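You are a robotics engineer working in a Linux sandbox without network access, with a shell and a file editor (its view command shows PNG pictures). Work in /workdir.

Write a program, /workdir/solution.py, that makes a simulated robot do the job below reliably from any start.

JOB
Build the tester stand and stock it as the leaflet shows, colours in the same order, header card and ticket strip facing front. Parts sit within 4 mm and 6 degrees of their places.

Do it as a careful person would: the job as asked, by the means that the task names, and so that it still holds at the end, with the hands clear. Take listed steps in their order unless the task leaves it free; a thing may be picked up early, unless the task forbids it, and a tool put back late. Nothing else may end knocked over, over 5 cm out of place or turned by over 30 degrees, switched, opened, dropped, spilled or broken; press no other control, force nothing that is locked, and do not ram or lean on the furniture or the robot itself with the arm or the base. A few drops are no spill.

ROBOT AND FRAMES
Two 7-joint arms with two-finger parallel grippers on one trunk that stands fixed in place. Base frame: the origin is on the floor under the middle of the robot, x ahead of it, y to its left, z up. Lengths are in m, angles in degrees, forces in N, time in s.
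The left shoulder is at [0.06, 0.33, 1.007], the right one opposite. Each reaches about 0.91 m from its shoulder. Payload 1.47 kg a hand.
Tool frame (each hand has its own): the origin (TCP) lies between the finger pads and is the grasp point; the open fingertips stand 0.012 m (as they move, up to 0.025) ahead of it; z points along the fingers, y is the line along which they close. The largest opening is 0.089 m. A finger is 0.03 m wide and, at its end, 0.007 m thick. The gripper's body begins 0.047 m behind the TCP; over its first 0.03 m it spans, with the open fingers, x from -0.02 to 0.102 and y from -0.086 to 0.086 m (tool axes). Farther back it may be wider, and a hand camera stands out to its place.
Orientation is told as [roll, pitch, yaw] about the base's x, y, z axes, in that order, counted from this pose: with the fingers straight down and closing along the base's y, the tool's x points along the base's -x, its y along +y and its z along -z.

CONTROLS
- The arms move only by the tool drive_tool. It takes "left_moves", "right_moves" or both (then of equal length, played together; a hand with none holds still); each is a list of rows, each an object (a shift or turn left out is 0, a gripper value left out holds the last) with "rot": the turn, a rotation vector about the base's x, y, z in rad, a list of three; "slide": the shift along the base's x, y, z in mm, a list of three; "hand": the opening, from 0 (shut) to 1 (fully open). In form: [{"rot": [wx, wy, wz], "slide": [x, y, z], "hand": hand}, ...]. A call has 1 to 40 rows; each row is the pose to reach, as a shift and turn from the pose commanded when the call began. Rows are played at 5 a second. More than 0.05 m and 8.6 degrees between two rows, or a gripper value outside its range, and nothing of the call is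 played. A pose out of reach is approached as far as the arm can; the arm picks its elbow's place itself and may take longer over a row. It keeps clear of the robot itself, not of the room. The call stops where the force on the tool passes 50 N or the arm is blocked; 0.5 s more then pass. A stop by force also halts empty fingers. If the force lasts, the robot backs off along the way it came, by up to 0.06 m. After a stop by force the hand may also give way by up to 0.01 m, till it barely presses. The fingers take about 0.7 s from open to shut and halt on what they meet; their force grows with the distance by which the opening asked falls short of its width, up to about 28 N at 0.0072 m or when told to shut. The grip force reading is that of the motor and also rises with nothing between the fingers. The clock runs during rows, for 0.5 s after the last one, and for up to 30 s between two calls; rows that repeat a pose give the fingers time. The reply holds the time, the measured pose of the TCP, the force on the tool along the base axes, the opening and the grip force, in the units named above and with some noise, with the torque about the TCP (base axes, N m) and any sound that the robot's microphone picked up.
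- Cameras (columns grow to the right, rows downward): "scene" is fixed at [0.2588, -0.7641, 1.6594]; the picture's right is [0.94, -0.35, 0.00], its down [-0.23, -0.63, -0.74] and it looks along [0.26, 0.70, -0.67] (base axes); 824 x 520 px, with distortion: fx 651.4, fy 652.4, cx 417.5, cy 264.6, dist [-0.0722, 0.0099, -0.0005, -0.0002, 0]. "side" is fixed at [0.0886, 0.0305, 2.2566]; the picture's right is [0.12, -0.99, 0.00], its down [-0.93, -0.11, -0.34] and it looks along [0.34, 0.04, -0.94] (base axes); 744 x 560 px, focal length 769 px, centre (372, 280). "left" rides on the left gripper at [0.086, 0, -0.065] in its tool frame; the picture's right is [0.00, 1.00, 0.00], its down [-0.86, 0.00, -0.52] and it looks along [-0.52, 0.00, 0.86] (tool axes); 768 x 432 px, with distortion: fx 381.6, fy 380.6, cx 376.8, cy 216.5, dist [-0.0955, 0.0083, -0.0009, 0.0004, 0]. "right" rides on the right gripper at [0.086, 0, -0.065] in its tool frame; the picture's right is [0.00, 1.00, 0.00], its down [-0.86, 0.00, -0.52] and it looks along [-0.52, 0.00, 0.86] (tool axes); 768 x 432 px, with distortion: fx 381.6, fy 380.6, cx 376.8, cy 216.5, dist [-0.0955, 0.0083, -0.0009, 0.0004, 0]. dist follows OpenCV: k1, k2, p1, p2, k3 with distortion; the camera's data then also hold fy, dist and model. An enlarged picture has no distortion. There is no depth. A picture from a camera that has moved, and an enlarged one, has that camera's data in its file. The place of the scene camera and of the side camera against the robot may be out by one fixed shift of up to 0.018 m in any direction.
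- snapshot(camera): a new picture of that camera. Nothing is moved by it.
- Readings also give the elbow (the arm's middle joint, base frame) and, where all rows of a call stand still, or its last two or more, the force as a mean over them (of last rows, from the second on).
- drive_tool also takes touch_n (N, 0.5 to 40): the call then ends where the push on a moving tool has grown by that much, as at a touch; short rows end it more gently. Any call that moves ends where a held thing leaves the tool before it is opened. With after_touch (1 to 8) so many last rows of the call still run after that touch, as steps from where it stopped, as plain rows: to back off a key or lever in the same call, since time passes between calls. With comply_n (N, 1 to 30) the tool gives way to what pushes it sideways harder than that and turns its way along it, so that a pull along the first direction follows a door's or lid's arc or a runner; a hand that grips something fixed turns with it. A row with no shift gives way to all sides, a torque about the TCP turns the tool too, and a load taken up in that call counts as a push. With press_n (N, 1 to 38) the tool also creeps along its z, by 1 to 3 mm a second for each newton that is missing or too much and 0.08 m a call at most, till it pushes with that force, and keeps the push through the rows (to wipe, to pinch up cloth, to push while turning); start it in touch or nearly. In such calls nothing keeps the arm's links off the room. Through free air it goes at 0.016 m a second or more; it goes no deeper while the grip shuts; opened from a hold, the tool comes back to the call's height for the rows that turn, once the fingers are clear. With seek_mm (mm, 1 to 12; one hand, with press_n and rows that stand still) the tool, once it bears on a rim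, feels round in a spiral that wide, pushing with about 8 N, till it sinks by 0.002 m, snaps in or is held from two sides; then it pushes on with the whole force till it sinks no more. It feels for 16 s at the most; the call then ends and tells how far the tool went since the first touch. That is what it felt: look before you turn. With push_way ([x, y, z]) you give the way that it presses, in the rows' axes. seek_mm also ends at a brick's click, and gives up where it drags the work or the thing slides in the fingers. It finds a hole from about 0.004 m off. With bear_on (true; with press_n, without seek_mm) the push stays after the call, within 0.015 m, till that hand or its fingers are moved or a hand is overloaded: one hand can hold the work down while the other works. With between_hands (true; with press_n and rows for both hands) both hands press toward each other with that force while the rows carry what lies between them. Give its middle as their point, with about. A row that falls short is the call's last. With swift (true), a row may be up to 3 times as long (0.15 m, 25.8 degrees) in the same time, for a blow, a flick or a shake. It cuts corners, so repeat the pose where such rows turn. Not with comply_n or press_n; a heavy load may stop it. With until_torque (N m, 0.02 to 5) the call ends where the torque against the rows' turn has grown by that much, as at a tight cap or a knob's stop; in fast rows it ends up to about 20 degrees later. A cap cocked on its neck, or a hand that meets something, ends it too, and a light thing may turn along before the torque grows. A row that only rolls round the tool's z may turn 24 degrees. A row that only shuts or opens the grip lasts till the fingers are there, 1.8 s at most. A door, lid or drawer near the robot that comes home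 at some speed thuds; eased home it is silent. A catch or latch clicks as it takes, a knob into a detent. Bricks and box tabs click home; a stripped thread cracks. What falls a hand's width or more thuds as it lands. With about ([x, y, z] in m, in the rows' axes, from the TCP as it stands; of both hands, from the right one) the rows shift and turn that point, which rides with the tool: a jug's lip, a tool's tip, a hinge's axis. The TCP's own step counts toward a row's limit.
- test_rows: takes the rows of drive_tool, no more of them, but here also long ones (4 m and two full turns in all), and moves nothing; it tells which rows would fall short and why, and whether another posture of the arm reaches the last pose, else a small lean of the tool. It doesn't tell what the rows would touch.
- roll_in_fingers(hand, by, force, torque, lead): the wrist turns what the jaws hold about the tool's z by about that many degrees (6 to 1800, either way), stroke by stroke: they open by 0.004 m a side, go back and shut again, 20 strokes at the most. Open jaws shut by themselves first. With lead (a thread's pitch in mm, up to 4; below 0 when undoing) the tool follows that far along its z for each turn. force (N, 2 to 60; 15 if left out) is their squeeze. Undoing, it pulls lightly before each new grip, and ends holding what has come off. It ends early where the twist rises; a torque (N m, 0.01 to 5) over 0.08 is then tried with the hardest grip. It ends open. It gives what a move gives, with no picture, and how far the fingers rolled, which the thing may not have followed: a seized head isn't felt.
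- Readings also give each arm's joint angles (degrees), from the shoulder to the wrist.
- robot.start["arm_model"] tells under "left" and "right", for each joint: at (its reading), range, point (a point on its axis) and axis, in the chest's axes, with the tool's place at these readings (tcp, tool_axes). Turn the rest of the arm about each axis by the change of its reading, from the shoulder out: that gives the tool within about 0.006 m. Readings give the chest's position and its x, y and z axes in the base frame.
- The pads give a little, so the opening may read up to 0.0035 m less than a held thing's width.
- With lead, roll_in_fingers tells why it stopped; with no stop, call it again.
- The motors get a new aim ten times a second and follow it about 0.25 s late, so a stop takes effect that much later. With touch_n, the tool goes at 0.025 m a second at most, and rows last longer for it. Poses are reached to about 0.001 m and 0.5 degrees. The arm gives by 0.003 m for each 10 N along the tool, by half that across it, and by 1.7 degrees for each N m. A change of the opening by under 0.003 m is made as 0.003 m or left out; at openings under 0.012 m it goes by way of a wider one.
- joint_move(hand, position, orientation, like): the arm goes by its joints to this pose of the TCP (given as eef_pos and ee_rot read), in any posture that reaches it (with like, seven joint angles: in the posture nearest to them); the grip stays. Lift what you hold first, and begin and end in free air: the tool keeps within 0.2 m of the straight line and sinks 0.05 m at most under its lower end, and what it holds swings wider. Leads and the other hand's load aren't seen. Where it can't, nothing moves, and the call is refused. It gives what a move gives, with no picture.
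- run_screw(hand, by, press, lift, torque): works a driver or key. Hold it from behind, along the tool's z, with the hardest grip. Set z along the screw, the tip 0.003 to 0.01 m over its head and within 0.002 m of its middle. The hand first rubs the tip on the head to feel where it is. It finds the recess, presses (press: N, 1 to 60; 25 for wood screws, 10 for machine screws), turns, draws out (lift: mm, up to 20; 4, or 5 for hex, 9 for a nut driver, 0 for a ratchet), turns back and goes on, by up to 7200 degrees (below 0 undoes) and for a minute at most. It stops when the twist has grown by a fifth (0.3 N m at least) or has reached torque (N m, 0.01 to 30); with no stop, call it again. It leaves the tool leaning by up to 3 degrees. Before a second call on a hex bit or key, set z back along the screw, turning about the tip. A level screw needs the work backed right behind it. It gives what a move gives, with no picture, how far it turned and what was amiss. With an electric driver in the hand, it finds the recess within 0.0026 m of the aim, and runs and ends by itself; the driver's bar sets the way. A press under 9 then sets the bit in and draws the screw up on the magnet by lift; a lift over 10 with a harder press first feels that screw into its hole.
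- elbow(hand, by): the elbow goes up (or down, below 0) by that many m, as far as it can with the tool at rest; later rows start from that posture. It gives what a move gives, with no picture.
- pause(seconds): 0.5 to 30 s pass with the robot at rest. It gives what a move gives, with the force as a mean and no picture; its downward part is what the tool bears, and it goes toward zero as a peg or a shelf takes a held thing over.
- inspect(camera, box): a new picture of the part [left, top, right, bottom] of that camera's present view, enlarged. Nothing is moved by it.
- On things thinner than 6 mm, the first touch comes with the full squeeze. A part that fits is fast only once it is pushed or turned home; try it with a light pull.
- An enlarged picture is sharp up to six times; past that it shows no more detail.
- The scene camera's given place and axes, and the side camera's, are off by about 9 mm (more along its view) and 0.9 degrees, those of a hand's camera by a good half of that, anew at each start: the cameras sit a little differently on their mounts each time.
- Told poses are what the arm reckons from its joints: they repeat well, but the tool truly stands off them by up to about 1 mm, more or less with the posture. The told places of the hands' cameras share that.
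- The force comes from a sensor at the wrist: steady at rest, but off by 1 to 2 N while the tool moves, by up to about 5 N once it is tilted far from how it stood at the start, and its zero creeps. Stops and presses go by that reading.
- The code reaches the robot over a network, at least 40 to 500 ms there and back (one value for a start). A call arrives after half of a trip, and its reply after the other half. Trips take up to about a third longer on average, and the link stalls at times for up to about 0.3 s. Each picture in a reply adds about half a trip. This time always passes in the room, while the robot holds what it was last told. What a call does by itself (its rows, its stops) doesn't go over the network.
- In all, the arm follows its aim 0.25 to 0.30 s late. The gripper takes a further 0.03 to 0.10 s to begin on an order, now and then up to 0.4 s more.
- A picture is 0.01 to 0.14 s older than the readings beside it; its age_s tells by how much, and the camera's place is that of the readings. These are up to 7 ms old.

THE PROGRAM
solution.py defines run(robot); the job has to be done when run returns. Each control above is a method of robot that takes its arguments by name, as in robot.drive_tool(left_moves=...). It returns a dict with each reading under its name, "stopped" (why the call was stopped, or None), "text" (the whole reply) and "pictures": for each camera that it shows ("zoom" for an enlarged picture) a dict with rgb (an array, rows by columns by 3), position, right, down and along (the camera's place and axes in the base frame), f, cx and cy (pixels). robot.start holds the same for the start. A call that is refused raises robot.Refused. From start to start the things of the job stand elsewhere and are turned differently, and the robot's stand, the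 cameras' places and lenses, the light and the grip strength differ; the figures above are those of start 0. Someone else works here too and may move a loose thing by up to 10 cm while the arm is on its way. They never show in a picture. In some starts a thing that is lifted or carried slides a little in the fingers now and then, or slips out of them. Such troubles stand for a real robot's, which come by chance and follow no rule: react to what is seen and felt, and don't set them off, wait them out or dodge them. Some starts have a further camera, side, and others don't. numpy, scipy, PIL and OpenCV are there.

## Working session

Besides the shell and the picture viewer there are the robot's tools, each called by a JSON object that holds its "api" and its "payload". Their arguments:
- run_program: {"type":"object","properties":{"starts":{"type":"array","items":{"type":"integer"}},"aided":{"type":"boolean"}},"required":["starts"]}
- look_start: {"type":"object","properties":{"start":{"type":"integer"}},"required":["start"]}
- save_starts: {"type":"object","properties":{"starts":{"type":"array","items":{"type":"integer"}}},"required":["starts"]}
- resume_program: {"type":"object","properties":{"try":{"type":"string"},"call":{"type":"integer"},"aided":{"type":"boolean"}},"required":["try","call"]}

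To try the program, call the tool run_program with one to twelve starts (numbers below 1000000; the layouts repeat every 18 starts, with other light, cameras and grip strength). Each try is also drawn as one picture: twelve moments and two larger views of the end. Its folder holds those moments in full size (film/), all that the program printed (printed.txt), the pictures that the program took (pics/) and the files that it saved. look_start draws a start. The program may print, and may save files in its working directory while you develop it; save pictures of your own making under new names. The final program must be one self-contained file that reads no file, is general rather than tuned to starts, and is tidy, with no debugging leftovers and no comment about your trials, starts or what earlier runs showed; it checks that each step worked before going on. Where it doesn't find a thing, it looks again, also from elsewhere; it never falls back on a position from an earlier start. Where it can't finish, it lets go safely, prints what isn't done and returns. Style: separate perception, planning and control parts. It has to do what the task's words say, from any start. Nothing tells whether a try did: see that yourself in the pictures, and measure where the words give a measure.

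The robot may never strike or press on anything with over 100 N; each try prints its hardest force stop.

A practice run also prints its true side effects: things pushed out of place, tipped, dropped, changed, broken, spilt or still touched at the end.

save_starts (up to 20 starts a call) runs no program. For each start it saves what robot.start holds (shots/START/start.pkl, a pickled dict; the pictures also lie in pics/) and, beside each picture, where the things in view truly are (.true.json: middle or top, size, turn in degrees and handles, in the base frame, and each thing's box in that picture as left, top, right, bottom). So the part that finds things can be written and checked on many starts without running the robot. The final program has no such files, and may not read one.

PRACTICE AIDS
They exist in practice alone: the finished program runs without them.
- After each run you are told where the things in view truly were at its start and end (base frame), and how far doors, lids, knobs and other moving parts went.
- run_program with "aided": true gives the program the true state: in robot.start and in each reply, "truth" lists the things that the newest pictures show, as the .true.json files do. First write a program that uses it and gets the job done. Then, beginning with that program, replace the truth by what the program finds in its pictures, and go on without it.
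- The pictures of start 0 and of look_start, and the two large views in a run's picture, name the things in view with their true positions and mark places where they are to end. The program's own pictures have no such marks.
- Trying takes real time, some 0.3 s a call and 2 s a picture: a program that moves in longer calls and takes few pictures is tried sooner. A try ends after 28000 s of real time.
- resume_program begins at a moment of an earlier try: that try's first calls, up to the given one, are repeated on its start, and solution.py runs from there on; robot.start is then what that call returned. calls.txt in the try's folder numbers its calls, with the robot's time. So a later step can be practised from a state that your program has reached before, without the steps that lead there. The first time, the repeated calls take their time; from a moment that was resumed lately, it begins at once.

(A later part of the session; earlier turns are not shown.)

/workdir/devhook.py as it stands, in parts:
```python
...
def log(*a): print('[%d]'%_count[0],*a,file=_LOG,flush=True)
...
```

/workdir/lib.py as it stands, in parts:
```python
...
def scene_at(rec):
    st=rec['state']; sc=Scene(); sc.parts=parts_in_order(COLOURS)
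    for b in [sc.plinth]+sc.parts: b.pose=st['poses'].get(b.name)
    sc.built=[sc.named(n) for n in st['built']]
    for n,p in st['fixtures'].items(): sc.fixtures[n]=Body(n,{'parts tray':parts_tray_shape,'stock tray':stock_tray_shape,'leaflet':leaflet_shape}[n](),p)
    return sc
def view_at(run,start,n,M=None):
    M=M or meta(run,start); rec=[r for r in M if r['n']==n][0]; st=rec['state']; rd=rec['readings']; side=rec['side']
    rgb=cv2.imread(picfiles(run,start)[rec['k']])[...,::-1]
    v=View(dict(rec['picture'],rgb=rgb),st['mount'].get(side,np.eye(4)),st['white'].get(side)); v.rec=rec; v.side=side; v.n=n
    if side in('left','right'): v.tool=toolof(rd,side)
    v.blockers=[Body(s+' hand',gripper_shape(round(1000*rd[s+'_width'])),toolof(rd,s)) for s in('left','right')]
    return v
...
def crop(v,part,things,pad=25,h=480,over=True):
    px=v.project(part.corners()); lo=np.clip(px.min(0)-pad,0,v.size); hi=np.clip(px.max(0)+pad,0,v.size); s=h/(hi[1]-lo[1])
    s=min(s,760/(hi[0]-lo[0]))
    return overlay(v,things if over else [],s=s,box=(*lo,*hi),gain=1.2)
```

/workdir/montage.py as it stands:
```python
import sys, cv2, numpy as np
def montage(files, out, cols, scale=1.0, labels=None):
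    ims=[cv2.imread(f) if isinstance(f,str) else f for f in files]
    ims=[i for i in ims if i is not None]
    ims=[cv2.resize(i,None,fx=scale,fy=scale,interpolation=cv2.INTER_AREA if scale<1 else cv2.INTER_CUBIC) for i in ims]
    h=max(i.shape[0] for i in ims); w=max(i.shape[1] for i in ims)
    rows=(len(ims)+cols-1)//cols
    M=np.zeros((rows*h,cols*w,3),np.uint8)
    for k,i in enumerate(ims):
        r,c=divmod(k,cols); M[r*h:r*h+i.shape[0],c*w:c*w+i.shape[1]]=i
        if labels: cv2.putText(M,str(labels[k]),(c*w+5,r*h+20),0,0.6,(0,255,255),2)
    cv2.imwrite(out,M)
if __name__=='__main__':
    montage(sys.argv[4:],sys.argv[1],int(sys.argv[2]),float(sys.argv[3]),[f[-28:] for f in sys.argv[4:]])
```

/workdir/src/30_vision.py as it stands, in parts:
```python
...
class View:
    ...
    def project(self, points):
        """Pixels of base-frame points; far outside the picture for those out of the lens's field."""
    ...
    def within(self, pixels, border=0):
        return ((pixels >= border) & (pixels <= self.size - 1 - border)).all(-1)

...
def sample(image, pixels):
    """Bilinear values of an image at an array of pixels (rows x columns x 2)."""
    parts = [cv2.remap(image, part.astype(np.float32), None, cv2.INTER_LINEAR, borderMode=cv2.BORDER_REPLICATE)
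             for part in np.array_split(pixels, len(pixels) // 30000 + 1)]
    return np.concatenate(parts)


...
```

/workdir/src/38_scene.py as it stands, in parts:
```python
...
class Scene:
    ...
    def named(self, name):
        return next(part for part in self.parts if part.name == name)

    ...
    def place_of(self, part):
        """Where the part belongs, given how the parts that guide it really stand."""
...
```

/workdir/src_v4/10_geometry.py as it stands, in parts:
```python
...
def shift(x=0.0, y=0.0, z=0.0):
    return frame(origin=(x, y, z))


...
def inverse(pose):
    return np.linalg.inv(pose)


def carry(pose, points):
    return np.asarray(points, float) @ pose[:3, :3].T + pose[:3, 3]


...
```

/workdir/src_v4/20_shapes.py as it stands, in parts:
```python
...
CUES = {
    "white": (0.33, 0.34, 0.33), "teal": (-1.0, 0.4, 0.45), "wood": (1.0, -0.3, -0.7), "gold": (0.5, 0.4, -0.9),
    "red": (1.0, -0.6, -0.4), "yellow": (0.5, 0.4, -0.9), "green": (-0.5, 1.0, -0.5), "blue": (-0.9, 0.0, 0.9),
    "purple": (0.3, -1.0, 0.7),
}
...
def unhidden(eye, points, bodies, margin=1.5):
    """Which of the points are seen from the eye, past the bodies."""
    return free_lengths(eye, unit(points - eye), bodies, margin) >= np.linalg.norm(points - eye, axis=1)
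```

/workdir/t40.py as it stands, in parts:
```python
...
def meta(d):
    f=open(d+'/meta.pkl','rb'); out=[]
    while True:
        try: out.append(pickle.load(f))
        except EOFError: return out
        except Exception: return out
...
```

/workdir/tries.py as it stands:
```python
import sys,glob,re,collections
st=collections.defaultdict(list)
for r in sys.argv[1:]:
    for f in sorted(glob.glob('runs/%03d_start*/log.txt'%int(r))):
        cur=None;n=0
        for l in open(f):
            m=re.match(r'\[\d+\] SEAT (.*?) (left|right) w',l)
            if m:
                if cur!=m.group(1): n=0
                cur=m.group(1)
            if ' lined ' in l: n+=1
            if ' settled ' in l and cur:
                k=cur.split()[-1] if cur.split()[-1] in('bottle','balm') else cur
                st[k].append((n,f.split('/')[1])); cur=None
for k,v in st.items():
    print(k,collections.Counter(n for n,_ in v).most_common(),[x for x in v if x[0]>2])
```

{"api": "run_program", "payload": {"starts": [110,111,112,113,114,115,116,117], "aided": true}}

```text
start 110: the program ran to its end; ended at 997 s after 496 calls; force stops 0; side effects: none; picture: runs/030_start110/film.png
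truly, at the start (base frame, m): stand plinth middle [0.623, -0.02, 0.749], turned 9.0 degrees; stand side middle [0.773, 0.312, 0.8], turned -89.0 degrees; stand side middle [0.776, 0.18, 0.8], turned -89.0 degrees; riser block middle [0.582, 0.242, 0.76], turned -89.0 degrees; small-hole shelf middle [0.648, 0.243, 0.763], turned -89.0 degrees; large-hole shelf middle [0.72, 0.245, 0.763], turned -89.0 degrees; header card middle [0.812, 0.247, 0.784], turned -89.0 degrees; ticket strip middle [0.626, -0.325, 0.76], turned -90.0 degrees; red tester bottle middle [0.746, -0.373, 0.789], turned -90.0 degrees; red lip balm middle [0.684, -0.277, 0.78], turned -90.0 degrees; yellow tester bottle middle [0.746, -0.229, 0.789], turned -90.0 degrees; yellow lip balm middle [0.65, -0.485, 0.774], turned -78.0 degrees; green tester bottle middle [0.703, -0.477, 0.783], turned -111.0 degrees; green lip balm middle [0.609, -0.424, 0.778], turned -3.0 degrees; blue tester bottle middle [0.746, -0.277, 0.789], turned -90.0 degrees; blue lip balm middle [0.651, -0.392, 0.778], turned -5.0 degrees
truly, at the end (base frame, m): stand plinth middle [0.43, -0.04, 0.749], turned -90.0 degrees; stand side middle [0.436, 0.062, 0.802], turned 0.0 degrees; stand side middle [0.437, -0.142, 0.802], turned 0.0 degrees; riser block middle [0.452, -0.04, 0.768], turned -90.0 degrees; small-hole shelf middle [0.405, -0.041, 0.787], turned -90.0 degrees; large-hole shelf middle [0.452, -0.041, 0.821], turned -90.0 degrees; header card middle [0.486, -0.039, 0.866], turned -90.0 degrees; ticket strip middle [0.37, -0.04, 0.764], turned -90.0 degrees; red tester bottle middle [0.452, 0.031, 0.828], turned -37.0 degrees; red lip balm middle [0.404, 0.031, 0.792], turned -50.0 degrees; yellow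 tester bottle middle [0.452, -0.004, 0.828], turned -57.0 degrees; yellow lip balm middle [0.404, -0.005, 0.792], turned -20.0 degrees; green tester bottle middle [0.452, -0.04, 0.828], turned -57.0 degrees; green lip balm middle [0.404, -0.041, 0.792], turned 44.0 degrees; blue tester bottle middle [0.452, -0.076, 0.828], turned -66.0 degrees; blue lip balm middle [0.404, -0.076, 0.792], turned 37.0 degrees
The stand is built and stocked.

start 111: the program ran to its end; ended at 1025 s after 491 calls; force stops 0; side effects: none; picture: runs/030_start111/film.png
truly, at the start (base frame, m): stand plinth middle [0.569, 0.09, 0.749], turned 175.0 degrees; stand side middle [0.744, 0.414, 0.8], turned -89.0 degrees; stand side middle [0.746, 0.282, 0.8], turned -89.0 degrees; riser block middle [0.439, 0.319, 0.756], turned 74.0 degrees; small-hole shelf middle [0.619, 0.346, 0.763], turned -89.0 degrees; large-hole shelf middle [0.691, 0.347, 0.763], turned -89.0 degrees; header card middle [0.782, 0.348, 0.784], turned -89.0 degrees; ticket strip middle [0.576, -0.225, 0.76], turned -90.0 degrees; red tester bottle middle [0.696, -0.273, 0.789], turned -90.0 degrees; red lip balm middle [0.634, -0.177, 0.78], turned -90.0 degrees; yellow tester bottle middle [0.696, -0.129, 0.789], turned -90.0 degrees; yellow lip balm middle [0.572, -0.319, 0.778], turned 35.0 degrees; green tester bottle middle [0.696, -0.321, 0.789], turned -90.0 degrees; green lip balm middle [0.593, -0.381, 0.774], turned -50.0 degrees; blue tester bottle middle [0.644, -0.373, 0.783], turned 99.0 degrees; blue lip balm middle [0.595, -0.119, 0.778], turned -155.0 degrees
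truly, at the end (base frame, m): stand plinth middle [0.4, 0.039, 0.749], turned -91.0 degrees; stand side middle [0.408, 0.141, 0.802], turned -1.0 degrees; stand side middle [0.406, -0.063, 0.802], turned -1.0 degrees; riser block middle [0.423, 0.039, 0.768], turned 89.0 degrees; small-hole shelf middle [0.376, 0.04, 0.787], turned -91.0 degrees; large-hole shelf middle [0.423, 0.04, 0.821], turned -90.0 degrees; header card middle [0.456, 0.039, 0.866], turned -91.0 degrees; ticket strip middle [0.34, 0.04, 0.764], turned -91.0 degrees; red tester bottle middle [0.423, 0.112, 0.828], turned -40.0 degrees; red lip balm middle [0.377, 0.112, 0.792], turned -58.0 degrees; yellow tester bottle middle [0.424, 0.076, 0.828], turned -56.0 degrees; yellow lip balm middle [0.376, 0.076, 0.792], turned 90.0 degrees; green tester bottle middle [0.424, 0.04, 0.828], turned -54.0 degrees; green lip balm middle [0.375, 0.04, 0.792], turned 8.0 degrees; blue tester bottle middle [0.423, 0.004, 0.828], turned 141.0 degrees; blue lip balm middle [0.374, 0.004, 0.792], turned -125.0 degrees
The stand is built and stocked.

start 112: the program ran to its end; ended at 892 s after 496 calls; force stops 0; side effects: none; picture: runs/030_start112/film.png
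truly, at the start (base frame, m): stand plinth middle [0.616, 0.059, 0.749], turned -2.0 degrees; stand side middle [0.732, 0.418, 0.8], turned -90.0 degrees; stand side middle [0.732, 0.286, 0.8], turned -90.0 degrees; riser block middle [0.415, 0.393, 0.756], turned 114.0 degrees; small-hole shelf middle [0.606, 0.352, 0.763], turned -90.0 degrees; large-hole shelf middle [0.678, 0.352, 0.763], turned -90.0 degrees; header card middle [0.769, 0.352, 0.784], turned -90.0 degrees; ticket strip middle [0.576, -0.225, 0.76], turned -90.0 degrees; red tester bottle middle [0.696, -0.273, 0.789], turned -90.0 degrees; red lip balm middle [0.582, -0.13, 0.778], turned -69.0 degrees; yellow tester bottle middle [0.696, -0.129, 0.789], turned -90.0 degrees; yellow lip balm middle [0.561, -0.341, 0.778], turned -46.0 degrees; green tester bottle middle [0.696, -0.321, 0.789], turned -90.0 degrees; green lip balm middle [0.634, -0.129, 0.78], turned -90.0 degrees; blue tester bottle middle [0.696, -0.177, 0.789], turned -90.0 degrees; blue lip balm middle [0.712, -0.385, 0.774], turned 52.0 degrees
truly, at the end (base frame, m): stand plinth middle [0.399, 0.044, 0.749], turned -90.0 degrees; stand side middle [0.406, -0.058, 0.802], turned 0.0 degrees; stand side middle [0.405, 0.146, 0.802], turned 0.0 degrees; riser block middle [0.422, 0.044, 0.768], turned 90.0 degrees; small-hole shelf middle [0.374, 0.044, 0.787], turned -90.0 degrees; large-hole shelf middle [0.422, 0.044, 0.821], turned -90.0 degrees; header card middle [0.455, 0.045, 0.866], turned -90.0 degrees; ticket strip middle [0.338, 0.045, 0.764], turned -90.0 degrees; red tester bottle middle [0.42, 0.117, 0.828], turned -52.0 degrees; red lip balm middle [0.374, 0.116, 0.792], turned -35.0 degrees; yellow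 tester bottle middle [0.421, 0.08, 0.828], turned -60.0 degrees; yellow lip balm middle [0.373, 0.08, 0.792], turned 2.0 degrees; green tester bottle middle [0.421, 0.045, 0.828], turned -44.0 degrees; green lip balm middle [0.373, 0.044, 0.792], turned -56.0 degrees; blue tester bottle middle [0.422, 0.009, 0.828], turned -67.0 degrees; blue lip balm middle [0.373, 0.008, 0.792], turned 101.0 degrees
The stand is built and stocked.

start 113: the program ran to its end; ended at 989 s after 488 calls; force stops 0; side effects: none; picture: runs/030_start113/film.png
truly, at the start (base frame, m): stand plinth middle [0.692, 0.007, 0.749], turned -165.0 degrees; stand side middle [0.784, 0.36, 0.8], turned -87.0 degrees; stand side middle [0.792, 0.229, 0.8], turned -87.0 degrees; riser block middle [0.596, 0.283, 0.76], turned -87.0 degrees; small-hole shelf middle [0.662, 0.287, 0.763], turned -87.0 degrees; large-hole shelf middle [0.734, 0.291, 0.763], turned -87.0 degrees; header card middle [0.825, 0.297, 0.784], turned -87.0 degrees; ticket strip middle [0.626, -0.275, 0.76], turned -90.0 degrees; red tester bottle middle [0.746, -0.323, 0.789], turned -90.0 degrees; red lip balm middle [0.655, -0.19, 0.778], turned -70.0 degrees; yellow tester bottle middle [0.746, -0.179, 0.789], turned -90.0 degrees; yellow lip balm middle [0.621, -0.373, 0.778], turned 114.0 degrees; green tester bottle middle [0.655, -0.436, 0.783], turned 83.0 degrees; green lip balm middle [0.606, -0.164, 0.778], turned -21.0 degrees; blue tester bottle middle [0.746, -0.227, 0.789], turned -90.0 degrees; blue lip balm middle [0.708, -0.433, 0.774], turned -97.0 degrees
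truly, at the end (base frame, m): stand plinth middle [0.43, 0.014, 0.749], turned -89.0 degrees; stand side middle [0.438, -0.088, 0.802], turned 1.0 degrees; stand side middle [0.436, 0.116, 0.802], turned 1.0 degrees; riser block middle [0.453, 0.014, 0.768], turned -90.0 degrees; small-hole shelf middle [0.405, 0.014, 0.787], turned -89.0 degrees; large-hole shelf middle [0.453, 0.014, 0.821], turned -90.0 degrees; header card middle [0.485, 0.014, 0.866], turned -89.0 degrees; ticket strip middle [0.371, 0.013, 0.764], turned -89.0 degrees; red tester bottle middle [0.453, 0.086, 0.828], turned -47.0 degrees; red lip balm middle [0.404, 0.086, 0.792], turned -33.0 degrees; yellow tester bottle middle [0.452, 0.051, 0.828], turned -53.0 degrees; yellow lip balm middle [0.404, 0.05, 0.792], turned 169.0 degrees; green tester bottle middle [0.452, 0.014, 0.828], turned 128.0 degrees; green lip balm middle [0.405, 0.014, 0.792], turned 11.0 degrees; blue tester bottle middle [0.452, -0.022, 0.828], turned -56.0 degrees; blue lip balm middle [0.405, -0.022, 0.792], turned -47.0 degrees
The stand is built and stocked.

start 114: the program ran to its end; ended at 1207 s after 601 calls; force stops 0; side effects: none; picture: runs/030_start114/film.png
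truly, at the start (base frame, m): stand plinth middle [0.571, 0.157, 0.749], turned -147.0 degrees; stand side middle [0.732, 0.518, 0.8], turned -90.0 degrees; stand side middle [0.732, 0.386, 0.8], turned -90.0 degrees; riser block middle [0.54, 0.452, 0.76], turned -90.0 degrees; small-hole shelf middle [0.606, 0.452, 0.763], turned -90.0 degrees; large-hole shelf middle [0.678, 0.452, 0.763], turned -90.0 degrees; header card middle [0.769, 0.452, 0.784], turned -90.0 degrees; ticket strip middle [0.576, -0.125, 0.76], turned -90.0 degrees; red tester bottle middle [0.696, -0.173, 0.789], turned -90.0 degrees; red lip balm middle [0.561, -0.237, 0.778], turned 7.0 degrees; yellow tester bottle middle [0.696, -0.029, 0.789], turned -90.0 degrees; yellow lip balm middle [0.634, -0.221, 0.78], turned -90.0 degrees; green tester bottle middle [0.696, -0.125, 0.789], turned -141.0 degrees; green lip balm middle [0.634, -0.029, 0.78], turned -90.0 degrees; blue tester bottle middle [0.696, -0.077, 0.789], turned -90.0 degrees; blue lip balm middle [0.66, -0.284, 0.774], turned 162.0 degrees
truly, at the end (base frame, m): stand plinth middle [0.401, 0.092, 0.749], turned -90.0 degrees; stand side middle [0.407, -0.01, 0.802], turned 0.0 degrees; stand side middle [0.407, 0.194, 0.802], turned 0.0 degrees; riser block middle [0.423, 0.092, 0.768], turned -90.0 degrees; small-hole shelf middle [0.376, 0.093, 0.787], turned -90.0 degrees; large-hole shelf middle [0.423, 0.092, 0.821], turned -90.0 degrees; header card middle [0.456, 0.092, 0.866], turned -90.0 degrees; ticket strip middle [0.341, 0.093, 0.764], turned -90.0 degrees; red tester bottle middle [0.422, 0.165, 0.828], turned -47.0 degrees; red lip balm middle [0.377, 0.164, 0.792], turned 56.0 degrees; yellow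 tester bottle middle [0.423, 0.129, 0.828], turned -65.0 degrees; yellow lip balm middle [0.376, 0.129, 0.792], turned -42.0 degrees; green tester bottle middle [0.424, 0.093, 0.828], turned -108.0 degrees; green lip balm middle [0.375, 0.092, 0.792], turned -73.0 degrees; blue tester bottle middle [0.424, 0.056, 0.828], turned -62.0 degrees; blue lip balm middle [0.375, 0.057, 0.792], turned -152.0 degrees
Trouble: the ticket strip did not go in.
The stand is built and stocked.

start 115: the program ran to its end; ended at 1016 s after 491 calls; force stops 0; side effects: none; picture: runs/030_start115/film.png
truly, at the start (base frame, m): stand plinth middle [0.56, 0.068, 0.749], turned -137.0 degrees; stand side middle [0.736, 0.42, 0.8], turned -91.0 degrees; stand side middle [0.733, 0.288, 0.8], turned -91.0 degrees; riser block middle [0.542, 0.358, 0.76], turned -91.0 degrees; small-hole shelf middle [0.608, 0.356, 0.763], turned -91.0 degrees; large-hole shelf middle [0.68, 0.355, 0.763], turned -91.0 degrees; header card middle [0.772, 0.353, 0.784], turned -91.0 degrees; ticket strip middle [0.576, -0.225, 0.76], turned -90.0 degrees; red tester bottle middle [0.688, -0.391, 0.783], turned 53.0 degrees; red lip balm middle [0.566, -0.12, 0.778], turned -46.0 degrees; yellow tester bottle middle [0.696, -0.129, 0.789], turned -90.0 degrees; yellow lip balm middle [0.618, -0.389, 0.774], turned 123.0 degrees; green tester bottle middle [0.696, -0.321, 0.789], turned -90.0 degrees; green lip balm middle [0.698, -0.269, 0.78], turned 98.0 degrees; blue tester bottle middle [0.696, -0.177, 0.789], turned -90.0 degrees; blue lip balm middle [0.605, -0.246, 0.778], turned -140.0 degrees
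truly, at the end (base frame, m): stand plinth middle [0.4, 0.06, 0.749], turned -91.0 degrees; stand side middle [0.405, -0.042, 0.802], turned -1.0 degrees; stand side middle [0.408, 0.162, 0.802], turned -1.0 degrees; riser block middle [0.422, 0.059, 0.768], turned -91.0 degrees; small-hole shelf middle [0.375, 0.061, 0.787], turned -91.0 degrees; large-hole shelf middle [0.423, 0.06, 0.821], turned -91.0 degrees; header card middle [0.455, 0.059, 0.866], turned -91.0 degrees; ticket strip middle [0.34, 0.06, 0.764], turned -91.0 degrees; red tester bottle middle [0.423, 0.133, 0.828], turned 109.0 degrees; red lip balm middle [0.375, 0.133, 0.792], turned -12.0 degrees; yellow tester bottle middle [0.423, 0.096, 0.828], turned -66.0 degrees; yellow lip balm middle [0.375, 0.097, 0.792], turned -169.0 degrees; green tester bottle middle [0.423, 0.061, 0.828], turned -40.0 degrees; green lip balm middle [0.374, 0.061, 0.792], turned 145.0 degrees; blue tester bottle middle [0.422, 0.025, 0.828], turned -59.0 degrees; blue lip balm middle [0.374, 0.025, 0.792], turned -97.0 degrees
Trouble: the high shelf slipped out of the fingers.
The stand is built and stocked.

start 116: the program ran to its end; ended at 959 s after 479 calls; force stops 0; side effects: none; picture: runs/030_start116/film.png
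truly, at the start (base frame, m): stand plinth middle [0.557, 0.072, 0.749], turned 147.0 degrees; stand side middle [0.732, 0.418, 0.8], turned -90.0 degrees; stand side middle [0.732, 0.286, 0.8], turned -90.0 degrees; riser block middle [0.54, 0.352, 0.76], turned -90.0 degrees; small-hole shelf middle [0.606, 0.352, 0.763], turned -90.0 degrees; large-hole shelf middle [0.678, 0.352, 0.763], turned -90.0 degrees; header card middle [0.769, 0.352, 0.784], turned -90.0 degrees; ticket strip middle [0.575, -0.21, 0.76], turned -92.0 degrees; red tester bottle middle [0.692, -0.263, 0.789], turned -92.0 degrees; red lip balm middle [0.625, -0.383, 0.774], turned 52.0 degrees; yellow tester bottle middle [0.699, -0.119, 0.789], turned -92.0 degrees; yellow lip balm middle [0.563, -0.377, 0.774], turned -1.0 degrees; green tester bottle middle [0.69, -0.311, 0.789], turned -92.0 degrees; green lip balm middle [0.586, -0.125, 0.778], turned 157.0 degrees; blue tester bottle middle [0.697, -0.167, 0.789], turned -92.0 degrees; blue lip balm middle [0.63, -0.261, 0.78], turned -77.0 degrees
truly, at the end (base frame, m): stand plinth middle [0.399, 0.05, 0.749], turned -91.0 degrees; stand side middle [0.405, -0.052, 0.802], turned -1.0 degrees; stand side middle [0.407, 0.152, 0.802], turned -1.0 degrees; riser block middle [0.422, 0.05, 0.768], turned -91.0 degrees; small-hole shelf middle [0.374, 0.051, 0.787], turned -91.0 degrees; large-hole shelf middle [0.422, 0.05, 0.821], turned -90.0 degrees; header card middle [0.455, 0.049, 0.866], turned -91.0 degrees; ticket strip middle [0.34, 0.051, 0.764], turned -91.0 degrees; red tester bottle middle [0.422, 0.122, 0.828], turned -53.0 degrees; red lip balm middle [0.374, 0.123, 0.792], turned 122.0 degrees; yellow tester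 bottle middle [0.422, 0.086, 0.828], turned -58.0 degrees; yellow lip balm middle [0.374, 0.087, 0.792], turned 55.0 degrees; green tester bottle middle [0.422, 0.05, 0.828], turned -48.0 degrees; green lip balm middle [0.374, 0.051, 0.792], turned -170.0 degrees; blue tester bottle middle [0.422, 0.015, 0.828], turned -70.0 degrees; blue lip balm middle [0.373, 0.015, 0.792], turned -41.0 degrees
The stand is built and stocked.

start 117: the program ran to its end; ended at 896 s after 511 calls; force stops 0; side effects: none; picture: runs/030_start117/film.png
truly, at the start (base frame, m): stand plinth middle [0.584, 0.024, 0.749], turned 14.0 degrees; stand side middle [0.734, 0.411, 0.8], turned -90.0 degrees; stand side middle [0.734, 0.279, 0.8], turned -90.0 degrees; riser block middle [0.542, 0.345, 0.76], turned -90.0 degrees; small-hole shelf middle [0.608, 0.345, 0.763], turned -90.0 degrees; large-hole shelf middle [0.68, 0.345, 0.763], turned -90.0 degrees; header card middle [0.771, 0.345, 0.784], turned -90.0 degrees; ticket strip middle [0.576, -0.225, 0.76], turned -90.0 degrees; red tester bottle middle [0.696, -0.273, 0.789], turned -90.0 degrees; red lip balm middle [0.629, -0.367, 0.774], turned -95.0 degrees; yellow tester bottle middle [0.702, -0.381, 0.783], turned 155.0 degrees; yellow lip balm middle [0.604, -0.322, 0.778], turned -180.0 degrees; green tester bottle middle [0.696, -0.321, 0.789], turned -90.0 degrees; green lip balm middle [0.584, -0.139, 0.778], turned -179.0 degrees; blue tester bottle middle [0.696, -0.177, 0.789], turned -90.0 degrees; blue lip balm middle [0.634, -0.225, 0.78], turned -90.0 degrees
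truly, at the end (base frame, m): stand plinth middle [0.402, 0.039, 0.749], turned -89.0 degrees; stand side middle [0.41, -0.063, 0.802], turned 1.0 degrees; stand side middle [0.407, 0.141, 0.802], turned 1.0 degrees; riser block middle [0.425, 0.04, 0.768], turned -89.0 degrees; small-hole shelf middle [0.377, 0.038, 0.787], turned -89.0 degrees; large-hole shelf middle [0.425, 0.039, 0.821], turned -89.0 degrees; header card middle [0.458, 0.039, 0.866], turned -89.0 degrees; ticket strip middle [0.342, 0.038, 0.764], turned -89.0 degrees; red tester bottle middle [0.423, 0.112, 0.828], turned -40.0 degrees; red lip balm middle [0.377, 0.11, 0.792], turned -33.0 degrees; yellow tester bottle middle [0.424, 0.076, 0.828], turned -156.0 degrees; yellow lip balm middle [0.378, 0.075, 0.792], turned -136.0 degrees; green tester bottle middle [0.425, 0.04, 0.828], turned -54.0 degrees; green lip balm middle [0.376, 0.038, 0.792], turned -145.0 degrees; blue tester bottle middle [0.426, 0.003, 0.828], turned -63.0 degrees; blue lip balm middle [0.377, 0.002, 0.792], turned -54.0 degrees
The stand is built and stocked.
```

```bash
cd /workdir && cat > sumry.sh <<'E'
#!/bin/bash
for f in runs/$(printf %03d $1)_start*/log.txt; do echo "$(echo $f | cut -d/ -f2) strip: $(grep 'settled ticket\|RIGHT_UP' $f | sed -E 's/.*RIGHT_UP/R/; s/.*off \[[^|]*\|([^ ]*) .*(t[0-9]+)$/\1:\2/; s/.*off \[[^|]*\|([^ ]*) .*/\1/' | tr '\n' ' ') $(grep -o "faults \[.*" $f | tr '\n' ' ') $(grep -o 'END.*\|CRASH' $f)"; done
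python3 tries.py $1
E
chmod +x sumry.sh; ./sumry.sh 30; sed -n '/SEAT ticket/,$p' runs/030_start114/log.txt | head -70 | cut -c1-170
```

```text
030_start110 strip: 8.4:t8 R -0.6:t0 3.3:t0  faults []  END t 996.6 cpu 88 MB 254
030_start111 strip: 5.9:t8 R -2.5:t0 -4.8:t0  faults ['ticket strip']  END t 1024.8 cpu 97 MB 254
030_start112 strip: 5.3:t8 R 3.8:t0 R -7.4:t8 R 1.5:t0 4.1:t0  faults ['ticket strip']  END t 891.9 cpu 98 MB 253
030_start113 strip: 8.7:t8 R 7.4:t8 R -0.5:t0 0.3:t0  faults []  END t 988.8 cpu 88 MB 252
030_start114 strip: 8.1:t8 R 7.7:t0 R 3.6:t8 -4.2:t8 R 0.8:t0  faults ['ticket strip']  END t 1206.7 cpu 127 MB 251
030_start115 strip: 9.1:t8 R 3.0:t0 0.1:t0  faults []  END t 1015.7 cpu 90 MB 254
030_start116 strip: 4.9:t8 R -0.1:t0 0.3:t0  faults []  END t 958.6 cpu 87 MB 253
030_start117 strip: 5.8:t8 R 3.7:t0 R -3.9:t8 -7.8:t8 R 0.3:t0  faults ['ticket strip']  END t 896.0 cpu 97 MB 254
riser [(1, 5), (2, 3)] []
right side [(1, 8)] []
left side [(1, 8)] []
low shelf [(1, 8)] []
high shelf [(1, 8)] []
bottle [(1, 40)] []
balm [(1, 40)] []
ticket strip [(1, 7), (11, 1)] [(11, '030_start114')]
header card [(1, 8)] []
[415] SEAT ticket strip right w4.0 hand [0.2 -0.0 42.3|0.0 180.0 0.0]
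[418]   gauge* ticket strip off [0.4 0.6 150.9|8.9 0.7 0.0] share 0.80/0.64 dh [-0.3 0.1 0.5|-0.0 0.8 -0.1] ds 0.4 T[-0.2 -0.7 -0.2] t9 w4.0
[424]   gauge* ticket strip off [-0.6 -0.6 16.3|9.0 -0.9 -0.7] share 0.92/0.26 dh [0.3 0.2 2.2|0.1 -1.6 -0.1] ds 0.5 T[-0.4 -0.9 1.2] t9 w4.0
[424]   gauge ticket strip off [-0.6 -0.6 16.3|9.0 -0.9 -0.7] share 0.92/0.26 dh [0.3 0.2 2.2|0.1 -1.6 -0.1] ds 0.5 T[-0.4 -0.9 1.2] t9 w4.0
[425]   lined [0.2 0.6 13.8|8.9 -0.4 0.0]
[426]   touch right short by [0.18 0.15 7.56] [0.3, -0.2, 0.5]
[431]   gauge* ticket strip off [-0.3 0.4 15.2|8.8 1.0 0.8] share 0.92/0.33 dh [0.2 0.2 0.5|0.0 -0.2 -0.0] ds 0.5 T[-0.3 -0.7 0.2] t9 w4.0
[431]   gauge ticket strip off [-0.3 0.4 15.2|8.8 1.0 0.8] share 0.92/0.33 dh [0.2 0.2 0.5|0.0 -0.2 -0.0] ds 0.5 T[-0.3 -0.7 0.2] t9 w4.0
[434]   lined [-0.2 0.5 13.7|9.0 -0.2 0.2]
[435]   touch right short by [-0.14 -0.19  7.04] [0.7, -0.3, 0.3]
[438]   gauge* ticket strip off [-0.3 0.3 16.2|9.1 -0.7 0.1] share 0.92/0.28 dh [-0.2 0.1 0.4|0.1 -0.5 -0.0] ds 0.2 T[-0.4 -0.1 1.1] t9 w4.0
[442]   lined [-0.1 0.1 13.1|8.9 0.1 -0.2]
[443]   touch right short by [-0.05  0.36  6.44] [0.2, -0.3, -0.3]
[448]   gauge* ticket strip off [-0.2 -0.6 14.8|8.9 0.8 -0.1] share 0.91/0.41 dh [0.3 0.2 0.9|0.0 -0.4 -0.0] ds 0.5 T[-0.3 -0.6 -0.3] t9 w4.0
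[448]   gauge ticket strip off [-0.2 -0.6 14.8|8.9 0.8 -0.1] share 0.91/0.41 dh [0.3 0.2 0.9|0.0 -0.4 -0.0] ds 0.5 T[-0.3 -0.6 -0.3] t9 w4.0
[450]   lined [-0.1 1.6 13.7|9.1 -0.1 -0.0]
[451]   touch right short by [0.2  0.21 6.95] [0.7, 0.0, 0.4]
[454]   gauge* ticket strip off [0.1 1.5 15.6|9.0 0.1 0.3] share 0.84/0.22 dh [-0.1 -0.0 0.1|-0.0 0.1 -0.0] ds 0.2 T[-0.2 -0.5 -0.4] t9 w4.0
[457]   lined [-0.6 -0.1 12.7|9.0 -0.1 0.1]
[458]   touch right short by [0.1  0.17 6.63] [0.7, -0.3, 0.5]
[463]   gauge* ticket strip off [-0.5 -0.2 15.7|9.1 -0.2 -0.0] share 0.92/0.34 dh [0.5 0.2 1.2|0.1 -0.8 -0.0] ds 0.7 T[0.2 -0.7 0.6] t9 w4.0
[463]   gauge ticket strip off [-0.5 -0.2 15.7|9.1 -0.2 -0.0] share 0.92/0.34 dh [0.5 0.2 1.2|0.1 -0.8 -0.0] ds 0.7 T[0.2 -0.7 0.6] t9 w4.0
[468]   lined [0.7 0.8 13.8|9.1 -0.2 0.2]
[469]   touch right short by [-0.17 -0.32  6.34] [0.6, -0.6, 0.6]
[469] !! TROUBLE the ticket strip did not go in
[469] RECOVER ticket strip 1
[473]   revise [402.  92. 770.]
[479]   stand True [-1.5 -0.8 0.0|0.0 0.0 0.5] T[1.1 1.9 0.1] t0
[479] SEAT ticket strip right w4.0 hand [0.5 0.3 41.8|0.0 -179.6 0.1]
[484]   gauge* ticket strip off [-0.7 0.2 149.8|9.0 0.7 0.2] share 0.80/0.64 dh [-0.2 0.0 0.1|-0.1 0.6 -0.0] ds 1.1 T[0.5 -0.6 -0.3] t9 w4.0
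[490]   gauge* ticket strip off [-0.1 -0.2 16.0|9.2 -0.3 0.1] share 0.92/0.29 dh [-0.2 0.1 0.8|0.0 -0.2 -0.0] ds 0.2 T[-0.1 0.0 -0.0] t9 w4.0
[490]   gauge ticket strip off [-0.1 -0.2 16.0|9.2 -0.3 0.1] share 0.92/0.29 dh [-0.2 0.1 0.8|0.0 -0.2 -0.0] ds 0.2 T[-0.1 0.0 -0.0] t9 w4.0
[491]   lined [-0.8 1.1 13.8|9.2 -0.2 0.1]
[492]   touch right short by [-0.39 -0.01  7.44] [0.8, 0.1, 0.2]
[497]   gauge* ticket strip off [-0.2 0.9 15.5|9.1 0.1 0.1] share 0.92/0.21 dh [-0.7 0.2 -0.1|0.0 1.1 -0.0] ds 0.1 T[0.0 -1.0 -0.6] t9 w4.0
[497]   gauge ticket strip off [-0.2 0.9 15.5|9.1 0.1 0.1] share 0.92/0.21 dh [-0.7 0.2 -0.1|0.0 1.1 -0.0] ds 0.1 T[0.0 -1.0 -0.6] t9 w4.0
[499]   lined [0.3 -0.2 13.3|9.1 0.1 0.0]
[500]   touch right short by [0.37 0.   5.52] [0.2, -0.5, 0.3]
[503]   gauge* ticket strip off [-0.3 -0.6 16.3|9.2 -0.2 0.0] share 0.92/0.31 dh [0.0 0.0 0.7|0.0 -0.3 0.0] ds 0.1 T[-0.4 0.0 0.2] t9 w4.0
[505]   lined [0.7 1.2 13.7|9.0 0.2 -0.1]
[506]   touch right short by [-0.12 -0.16  6.77] [0.7, -0.1, 0.5]
[511]   gauge* ticket strip off [0.4 1.2 15.2|8.9 0.3 0.0] share 0.92/0.20 dh [-0.2 0.3 0.4|0.0 -0.4 -0.0] ds 0.3 T[0.8 -0.7 0.1] t9 w4.0
[511]   gauge ticket strip off [0.4 1.2 15.2|8.9 0.3 0.0] share 0.92/0.20 dh [-0.2 0.3 0.4|0.0 -0.4 -0.0] ds 0.3 T[0.8 -0.7 0.1] t9 w4.0
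[514]   lined [-0.8 0.1 13.1|8.6 -0.4 -0.0]
[515]   touch right short by [0.36 0.03 7.13] [0.2, -0.2, 0.4]
[518]   gauge* ticket strip off [-0.3 0.3 15.2|8.6 -0.1 0.1] share 0.92/0.24 dh [-0.0 0.1 -0.5|0.0 0.4 -0.0] ds 0.3 T[0.7 -0.7 -0.9] t9 w4.0
[520]   lined [0.8 -0.1 13.3|9.1 0.1 0.0]
[525]   settled ticket strip True m0.89 off [0.1 -0.5 -0.0|8.1 -0.1 0.6] home False T[0.6 -0.2 -2.0] t8
[525] RIGHT_UP
[528]   touch right short by [-1.01  0.45  5.43] [1.0, -0.1, 0.6]
[532]   settled ticket strip True m1.02 off [-0.0 0.3 -0.0|7.7 0.7 0.1] home False T[-0.3 -0.5 -2.0] t0
[532] RIGHT_UP
[535]   touch right short by [-0.82 -0.16  5.61] [0.7, 0.2, 0.2]
[539]   settled ticket strip True m1.02 off [-0.4 0.9 -0.0|3.6 0.3 0.7] home True T[0.0 0.1 -1.9] t8
[539] PICK header card [739.6 454.2 744.2] t 1047.2
[541]   confirm header card True m1.12 [0.8 0.3 -0.6|1.6 0.4 0.5] T[-1.0 -0.8 -0.4] t0
[541]   ink header card (np.True_, np.float64(0.2109120696716894), np.float64(0.5738718826655764))
[545]   confirm header card True m1.17 [-0.8 -0.4 -0.0|-0.5 0.1 -0.2] T[-1.1 -0.1 -0.4] t0
[549]   confirm header card True m1.06 [0.0 -0.6 0.1|-0.7 0.1 -0.1] T[-1.2 -0.2 -0.4] t0
[551] SEAT header card left w4.0 hand [-0.2 -0.0 82.7|0.0 179.9 -0.0]
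[554]   gauge* header card off [0.9 0.9 70.2|-0.4 -0.3 -0.3] share 0.73/0.92 dh [-0.5 -0.7 -0.2|-0.6 -0.4 0.1] ds 1.8 T[-0.6 0.3 0.3] t1 w4.0
[558]   gauge header card off [1.1 0.1 35.8|0.4 -0.4 -0.1] share 0.74/0.90 dh [0.6 0.4 0.7|0.4 -0.1 -0.0] ds 0.4 T[0.1 -0.2 0.9] t1 w4.0
[562]   lined [0.4 -0.3 33.3|-0.1 -0.0 0.1]
[567]   settled header card True m1.16 off [0.8 0.5 0.0|-0.2 -0.1 0.2] home True T[0.0 0.1 0.1] t0
[567] FAULTS?
[575]   stand True [-1.0 1.6 -0.0|0.0 0.0 0.1] T[0.9 1.8 0.1] t0
[575]   settled purple bottle True m0.99 off [0.7 1.3 0.0|0.7 -0.7 -0.0] home True 
[575]   settled blue bottle True m0.93 off [0.9 0.9 0.0|0.5 -0.4 -0.0] home True T[0.5 1.2 0.1] t0
[575]   settled green bottle True m0.87 off [0.7 0.9 0.0|0.4 -0.6 -0.0] home True T[0.4 0.6 0.1] t0
[575]   settled yellow bottle True m0.87 off [0.5 0.8 0.0|0.5 -0.6 -0.0] home True T[1.2 0.8 0.1] t0
```

```bash
cd /workdir && grep -h "settled ticket" runs/030_start11{2,4,7}/log.txt | cut -c1-130; python3 t40.py | grep ^030; cat > t46.py <<'E'
from lib import *
ims=[];names=[]
for a in sys.argv[1:]:
    run,st,n=map(int,a.split(':')); M=meta(run,st)
    for k in (n-1,n):
        v=view_at(run,st,k,M); later=[r for r in M if r['n']>n]; sc=scene_at(later[0]); p=sc.named('ticket strip')
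        ims.append(crop(v,p,[],pad=30,h=330,over=False)); names.append('%d:%d %s'%(st,k,v.side))
montage(ims,'view/a.png',2,1.0,names)
E
python3 t46.py 30:114:525 30:114:532 30:114:539
```

```text
[423]   settled ticket strip True m1.11 off [-0.1 -0.8 0.0|5.3 0.5 0.1] home False T[1.2 -0.5 -0.7] t8
[431]   settled ticket strip True m0.82 off [-1.0 0.1 -0.0|3.8 1.0 -0.4] home False T[-0.0 0.3 -0.7] t0
[438]   settled ticket strip True m1.06 off [-1.0 -1.5 -0.0|-7.4 1.0 -0.4] home False T[0.4 -0.5 -0.8] t8
[445]   settled ticket strip True m0.99 off [-0.0 -0.7 0.0|1.5 -0.7 -0.0] home True T[1.3 -1.3 -0.7] t0
[480]   settled ticket strip True m1.07 off [-0.8 0.3 -0.0|4.1 -0.2 0.0] home False T[1.1 -0.3 -0.7] t0
[525]   settled ticket strip True m0.89 off [0.1 -0.5 -0.0|8.1 -0.1 0.6] home False T[0.6 -0.2 -2.0] t8
[532]   settled ticket strip True m1.02 off [-0.0 0.3 -0.0|7.7 0.7 0.1] home False T[-0.3 -0.5 -2.0] t0
[539]   settled ticket strip True m1.02 off [-0.4 0.9 -0.0|3.6 0.3 0.7] home True T[0.0 0.1 -1.9] t8
[575]   settled ticket strip True m0.98 off [-0.5 0.3 0.0|-4.2 0.4 -0.1] home False T[1.4 1.0 -1.9] t8
[590]   settled ticket strip True m0.94 off [0.3 -0.6 0.0|0.8 0.1 0.2] home True T[-0.3 -1.9 -1.8] t0
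[435]   settled ticket strip True m1.00 off [-0.2 -0.8 0.1|5.8 1.3 -0.1] home False T[-0.4 -0.5 -2.0] t8
[443]   settled ticket strip True m0.76 off [-0.5 0.2 0.0|3.7 1.5 -0.2] home False T[-1.0 -0.3 -2.0] t0
[452]   settled ticket strip True m0.86 off [-0.2 -0.7 -0.0|-3.9 2.0 -0.2] home True T[-0.6 -0.9 -2.0] t8
[485]   settled ticket strip True m0.96 off [-1.0 -0.3 0.0|-7.8 1.6 0.7] home False T[-0.7 -0.3 -2.1] t8
[500]   settled ticket strip True m0.99 off [1.6 -0.6 0.0|0.3 -1.2 0.4] home True T[1.0 -1.8 -1.9] t0
030_start110 448 right touch [-10.7  -0.4  39.3] moved [5.8 0.  0.4] rot [  9.   0. -90.] F [-0.5, -1.1, 3.0] x 368 y -41 8 -> 0
030_start111 437 right touch [-10.3  -0.2  39.5] moved [5.  0.1 0.1] rot [  9.   0. -91.] F [-0.5, 0.0, 2.9] x 339 y 40 8 -> 0
030_start112 428 right touch [-8.1 -0.8 39. ] moved [4.8 0.4 0.4] rot [  9.   0. -90.] F [-0.5, 0.3, 2.7] x 337 y 44 8 -> 0
030_start112 435 right touch [-8.3 -0.8 39.2] moved [ 4.2  0.7 -0.2] rot [  9.  -0. -89.] F [-0.9, 0.6, 2.8] x 339 y 44 0 -> 8
030_start112 442 right touch [-5.4 -1.6 39. ] moved [-3.9  0.2  0.1] rot [  9.   0. -90.] F [0.3, -0.4, 2.7] x 340 y 45 8 -> 0
030_start113 430 right touch [-11.1  -1.8  39.3] moved [5.8 0.9 0.7] rot [  9.   0. -90.] F [-0.5, 2.0, 2.9] x 369 y 14 8 -> 8
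030_start113 437 right touch [-10.   -0.6  39.7] moved [4.4 0.4 0.2] rot [  9.   0. -90.] F [-0.4, 0.5, 3.5] x 369 y 13 8 -> 0
030_start114 529 right touch [-9.7  0.4 38.5] moved [5.  0.1 0.4] rot [  9.   0. -90.] F [0.0, -0.3, 3.3] x 339 y 93 8 -> 0
030_start114 536 right touch [-10.3  -0.4  38.7] moved [4.6 0.1 0.3] rot [  9.   0. -90.] F [-0.2, 0.9, 3.0] x 341 y 93 0 -> 8
030_start114 587 left touch [-5.1  0.5 40. ] moved [-5.4 -0.3 -0.7] rot [  9.   0. -90.] F [-0.1, 0.4, 2.9] x 342 y 93 8 -> 0
030_start115 445 right touch [-10.9   0.6  39. ] moved [ 4.9 -0.1  0.4] rot [  9.   0. -91.] F [0.9, 1.3, 2.7] x 338 y 60 8 -> 0
030_start116 430 right touch [-9.  -0.4 39.2] moved [5.  0.  0.3] rot [  9.   0. -91.] F [-0.8, 0.1, 2.9] x 338 y 51 8 -> 0
030_start117 440 right touch [-9.6 -0.5 38.8] moved [4.8 0.  0.4] rot [  9.   0. -90.] F [-1.8, -0.4, 3.2] x 341 y 39 8 -> 0
030_start117 449 right touch [-10.   -0.5  38.9] moved [4.1 0.4 0.2] rot [  9.   0. -90.] F [-1.3, 0.6, 3.3] x 343 y 39 0 -> 8
030_start117 497 left touch [-8.  -0.9 39.4] moved [-4.4  0.3 -0.5] rot [  9.   0. -90.] F [-0.6, -0.2, 0.5] x 344 y 39 8 -> 0
```

View /workdir/view/a.png

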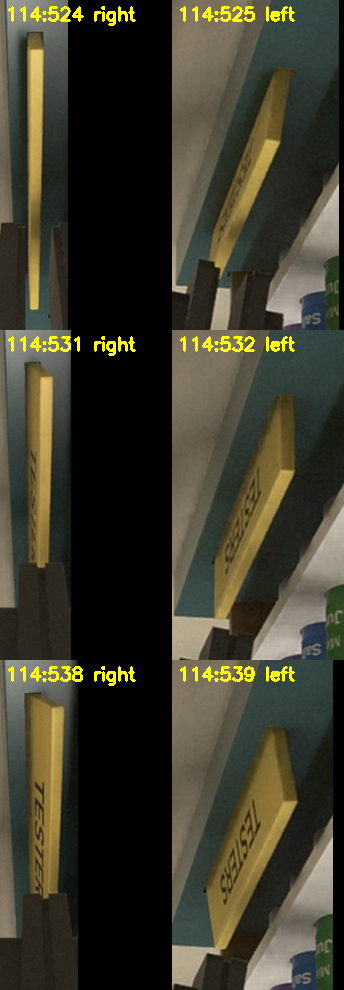

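```bash
cd /workdir && cat > t47.py <<'E'
from lib import *
import re
def lean_seen(scene, part, view, dbg=False):
    place, step = scene.place_of(part) @ shift(z=12), 0.1
    eye = carry(inverse(place), view.eye)
    ys, xs = np.meshgrid(np.arange(-9, 17, step), np.arange(-44, 45, 2.0))
    points = carry(place, np.stack([xs, ys, 0 * xs], -1))
    pixels = view.project(points)
    seen = (view.within(pixels) & unhidden(view.eye, points.reshape(-1, 3), view.blockers).reshape(xs.shape)).all(1)
    if seen.sum() < 5: return None
    gold = np.median(np.log(sample(view.rgb, pixels[seen]) + 8) @ CUES["gold"], 0)
    level=(gold.max() + np.percentile(gold, 10)) / 2
    band = np.nonzero(gold > level)[0]
    far = -2.7 + step * (band[-1] - band[0])
    lean = far + (eye[1] - far) * 20 / eye[2] - 2
    return lean, gold.max(), np.percentile(gold,10), ys[0,band[0]], seen.sum(), np.degrees(np.arctan2(-eye[1],eye[2])), len(band)/(band[-1]-band[0]+1),gold
if __name__=='__main__':
  out=[]
  for d in sorted(glob.glob('runs/02[1-9]_start*')+glob.glob('runs/03*_start*')):
    run,st=int(d[5:8]),int(d.split('start')[1]); final=False; M=None
    for l in open(d+'/log.txt'):
        if 'FAULTS?' in l: final=True
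        if 'faults' in l: final=False
        m=re.search(r'\[(\d+)\]   settled ticket strip .* t(\d+)$',l)
        if m and not final:
            M=M or meta(run,st); n=int(m[1])
            try: v=view_at(run,st,n-1,M)
            except Exception as e: print('skip',d,e); continue
            later=[r for r in M if r['n']>n]
            if not later: continue
            sc=scene_at(later[0]); r=lean_seen(sc,sc.named('ticket strip'),v)
            out.append((int(m[2]),r,run,st,n))
  pickle.dump(out,open('t47.pkl','wb'))
  for t in sorted({o[0] for o in out}):
    print('true',t,' '.join('%.1f'%x for x in sorted(o[1][0] for o in out if o[0]==t and o[1])), 'none:',sum(o[0]==t and not o[1] for o in out))
  A=np.array([o[1][:7] for o in out if o[1]]); print(np.percentile(A,[0,5,50,95,100],axis=0))
E
python3 t47.py
```

```text
true 0 0.3 0.5 0.6 0.6 0.7 0.7 0.7 0.8 0.8 0.8 0.8 0.8 0.8 0.8 0.8 0.8 0.8 0.9 0.9 0.9 0.9 0.9 0.9 0.9 0.9 0.9 0.9 0.9 0.9 1.0 1.0 1.0 1.0 1.0 1.0 1.0 1.0 1.1 1.1 1.1 1.1 1.1 1.1 1.1 1.1 1.1 1.1 1.1 1.1 1.2 1.2 1.2 1.2 1.2 1.2 1.2 1.2 1.2 1.3 1.3 1.4 1.4 1.4 1.4 1.5 1.6 none: 0
true 5 -1.7 none: 0
true 6 -1.9 none: 0
true 7 -2.1 -2.0 -1.2 none: 0
true 8 -3.0 -3.0 -2.9 -2.9 -2.8 -2.8 -2.8 -2.7 -2.7 -2.7 -2.7 -2.7 -2.7 -2.7 -2.7 -2.7 -2.7 -2.7 -2.7 -2.6 -2.6 -2.6 -2.6 -2.6 -2.6 -2.5 -2.5 -2.5 -2.4 -2.4 -2.4 -2.4 -2.4 -2.4 -2.3 -2.3 -2.3 -2.3 -2.3 -2.3 -2.3 -2.2 -2.2 -2.2 -2.2 -2.2 -2.1 -2.1 -2.1 -2.1 -2.0 -1.9 -1.9 -1.9 -1.9 -1.8 -1.7 -1.6 -1.4 -1.3 -1.3 -1.2 -0.9 -0.6 -0.6 -0.6 -0.6 -0.5 0.2 0.2 0.3 3.9 4.0 4.2 none: 0
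[[-3.04  0.65 -0.12 -6.6  25.    5.75  1.  ]
 [-2.74  0.69 -0.08 -5.4  26.    6.79  1.  ]
 [-0.48  0.79 -0.01 -4.2  30.    9.47  1.  ]
 [ 1.36  0.99  0.09 -3.1  34.   11.75  1.  ]
 [ 4.24  1.26  0.14 -2.6  38.   12.51  1.  ]]
```

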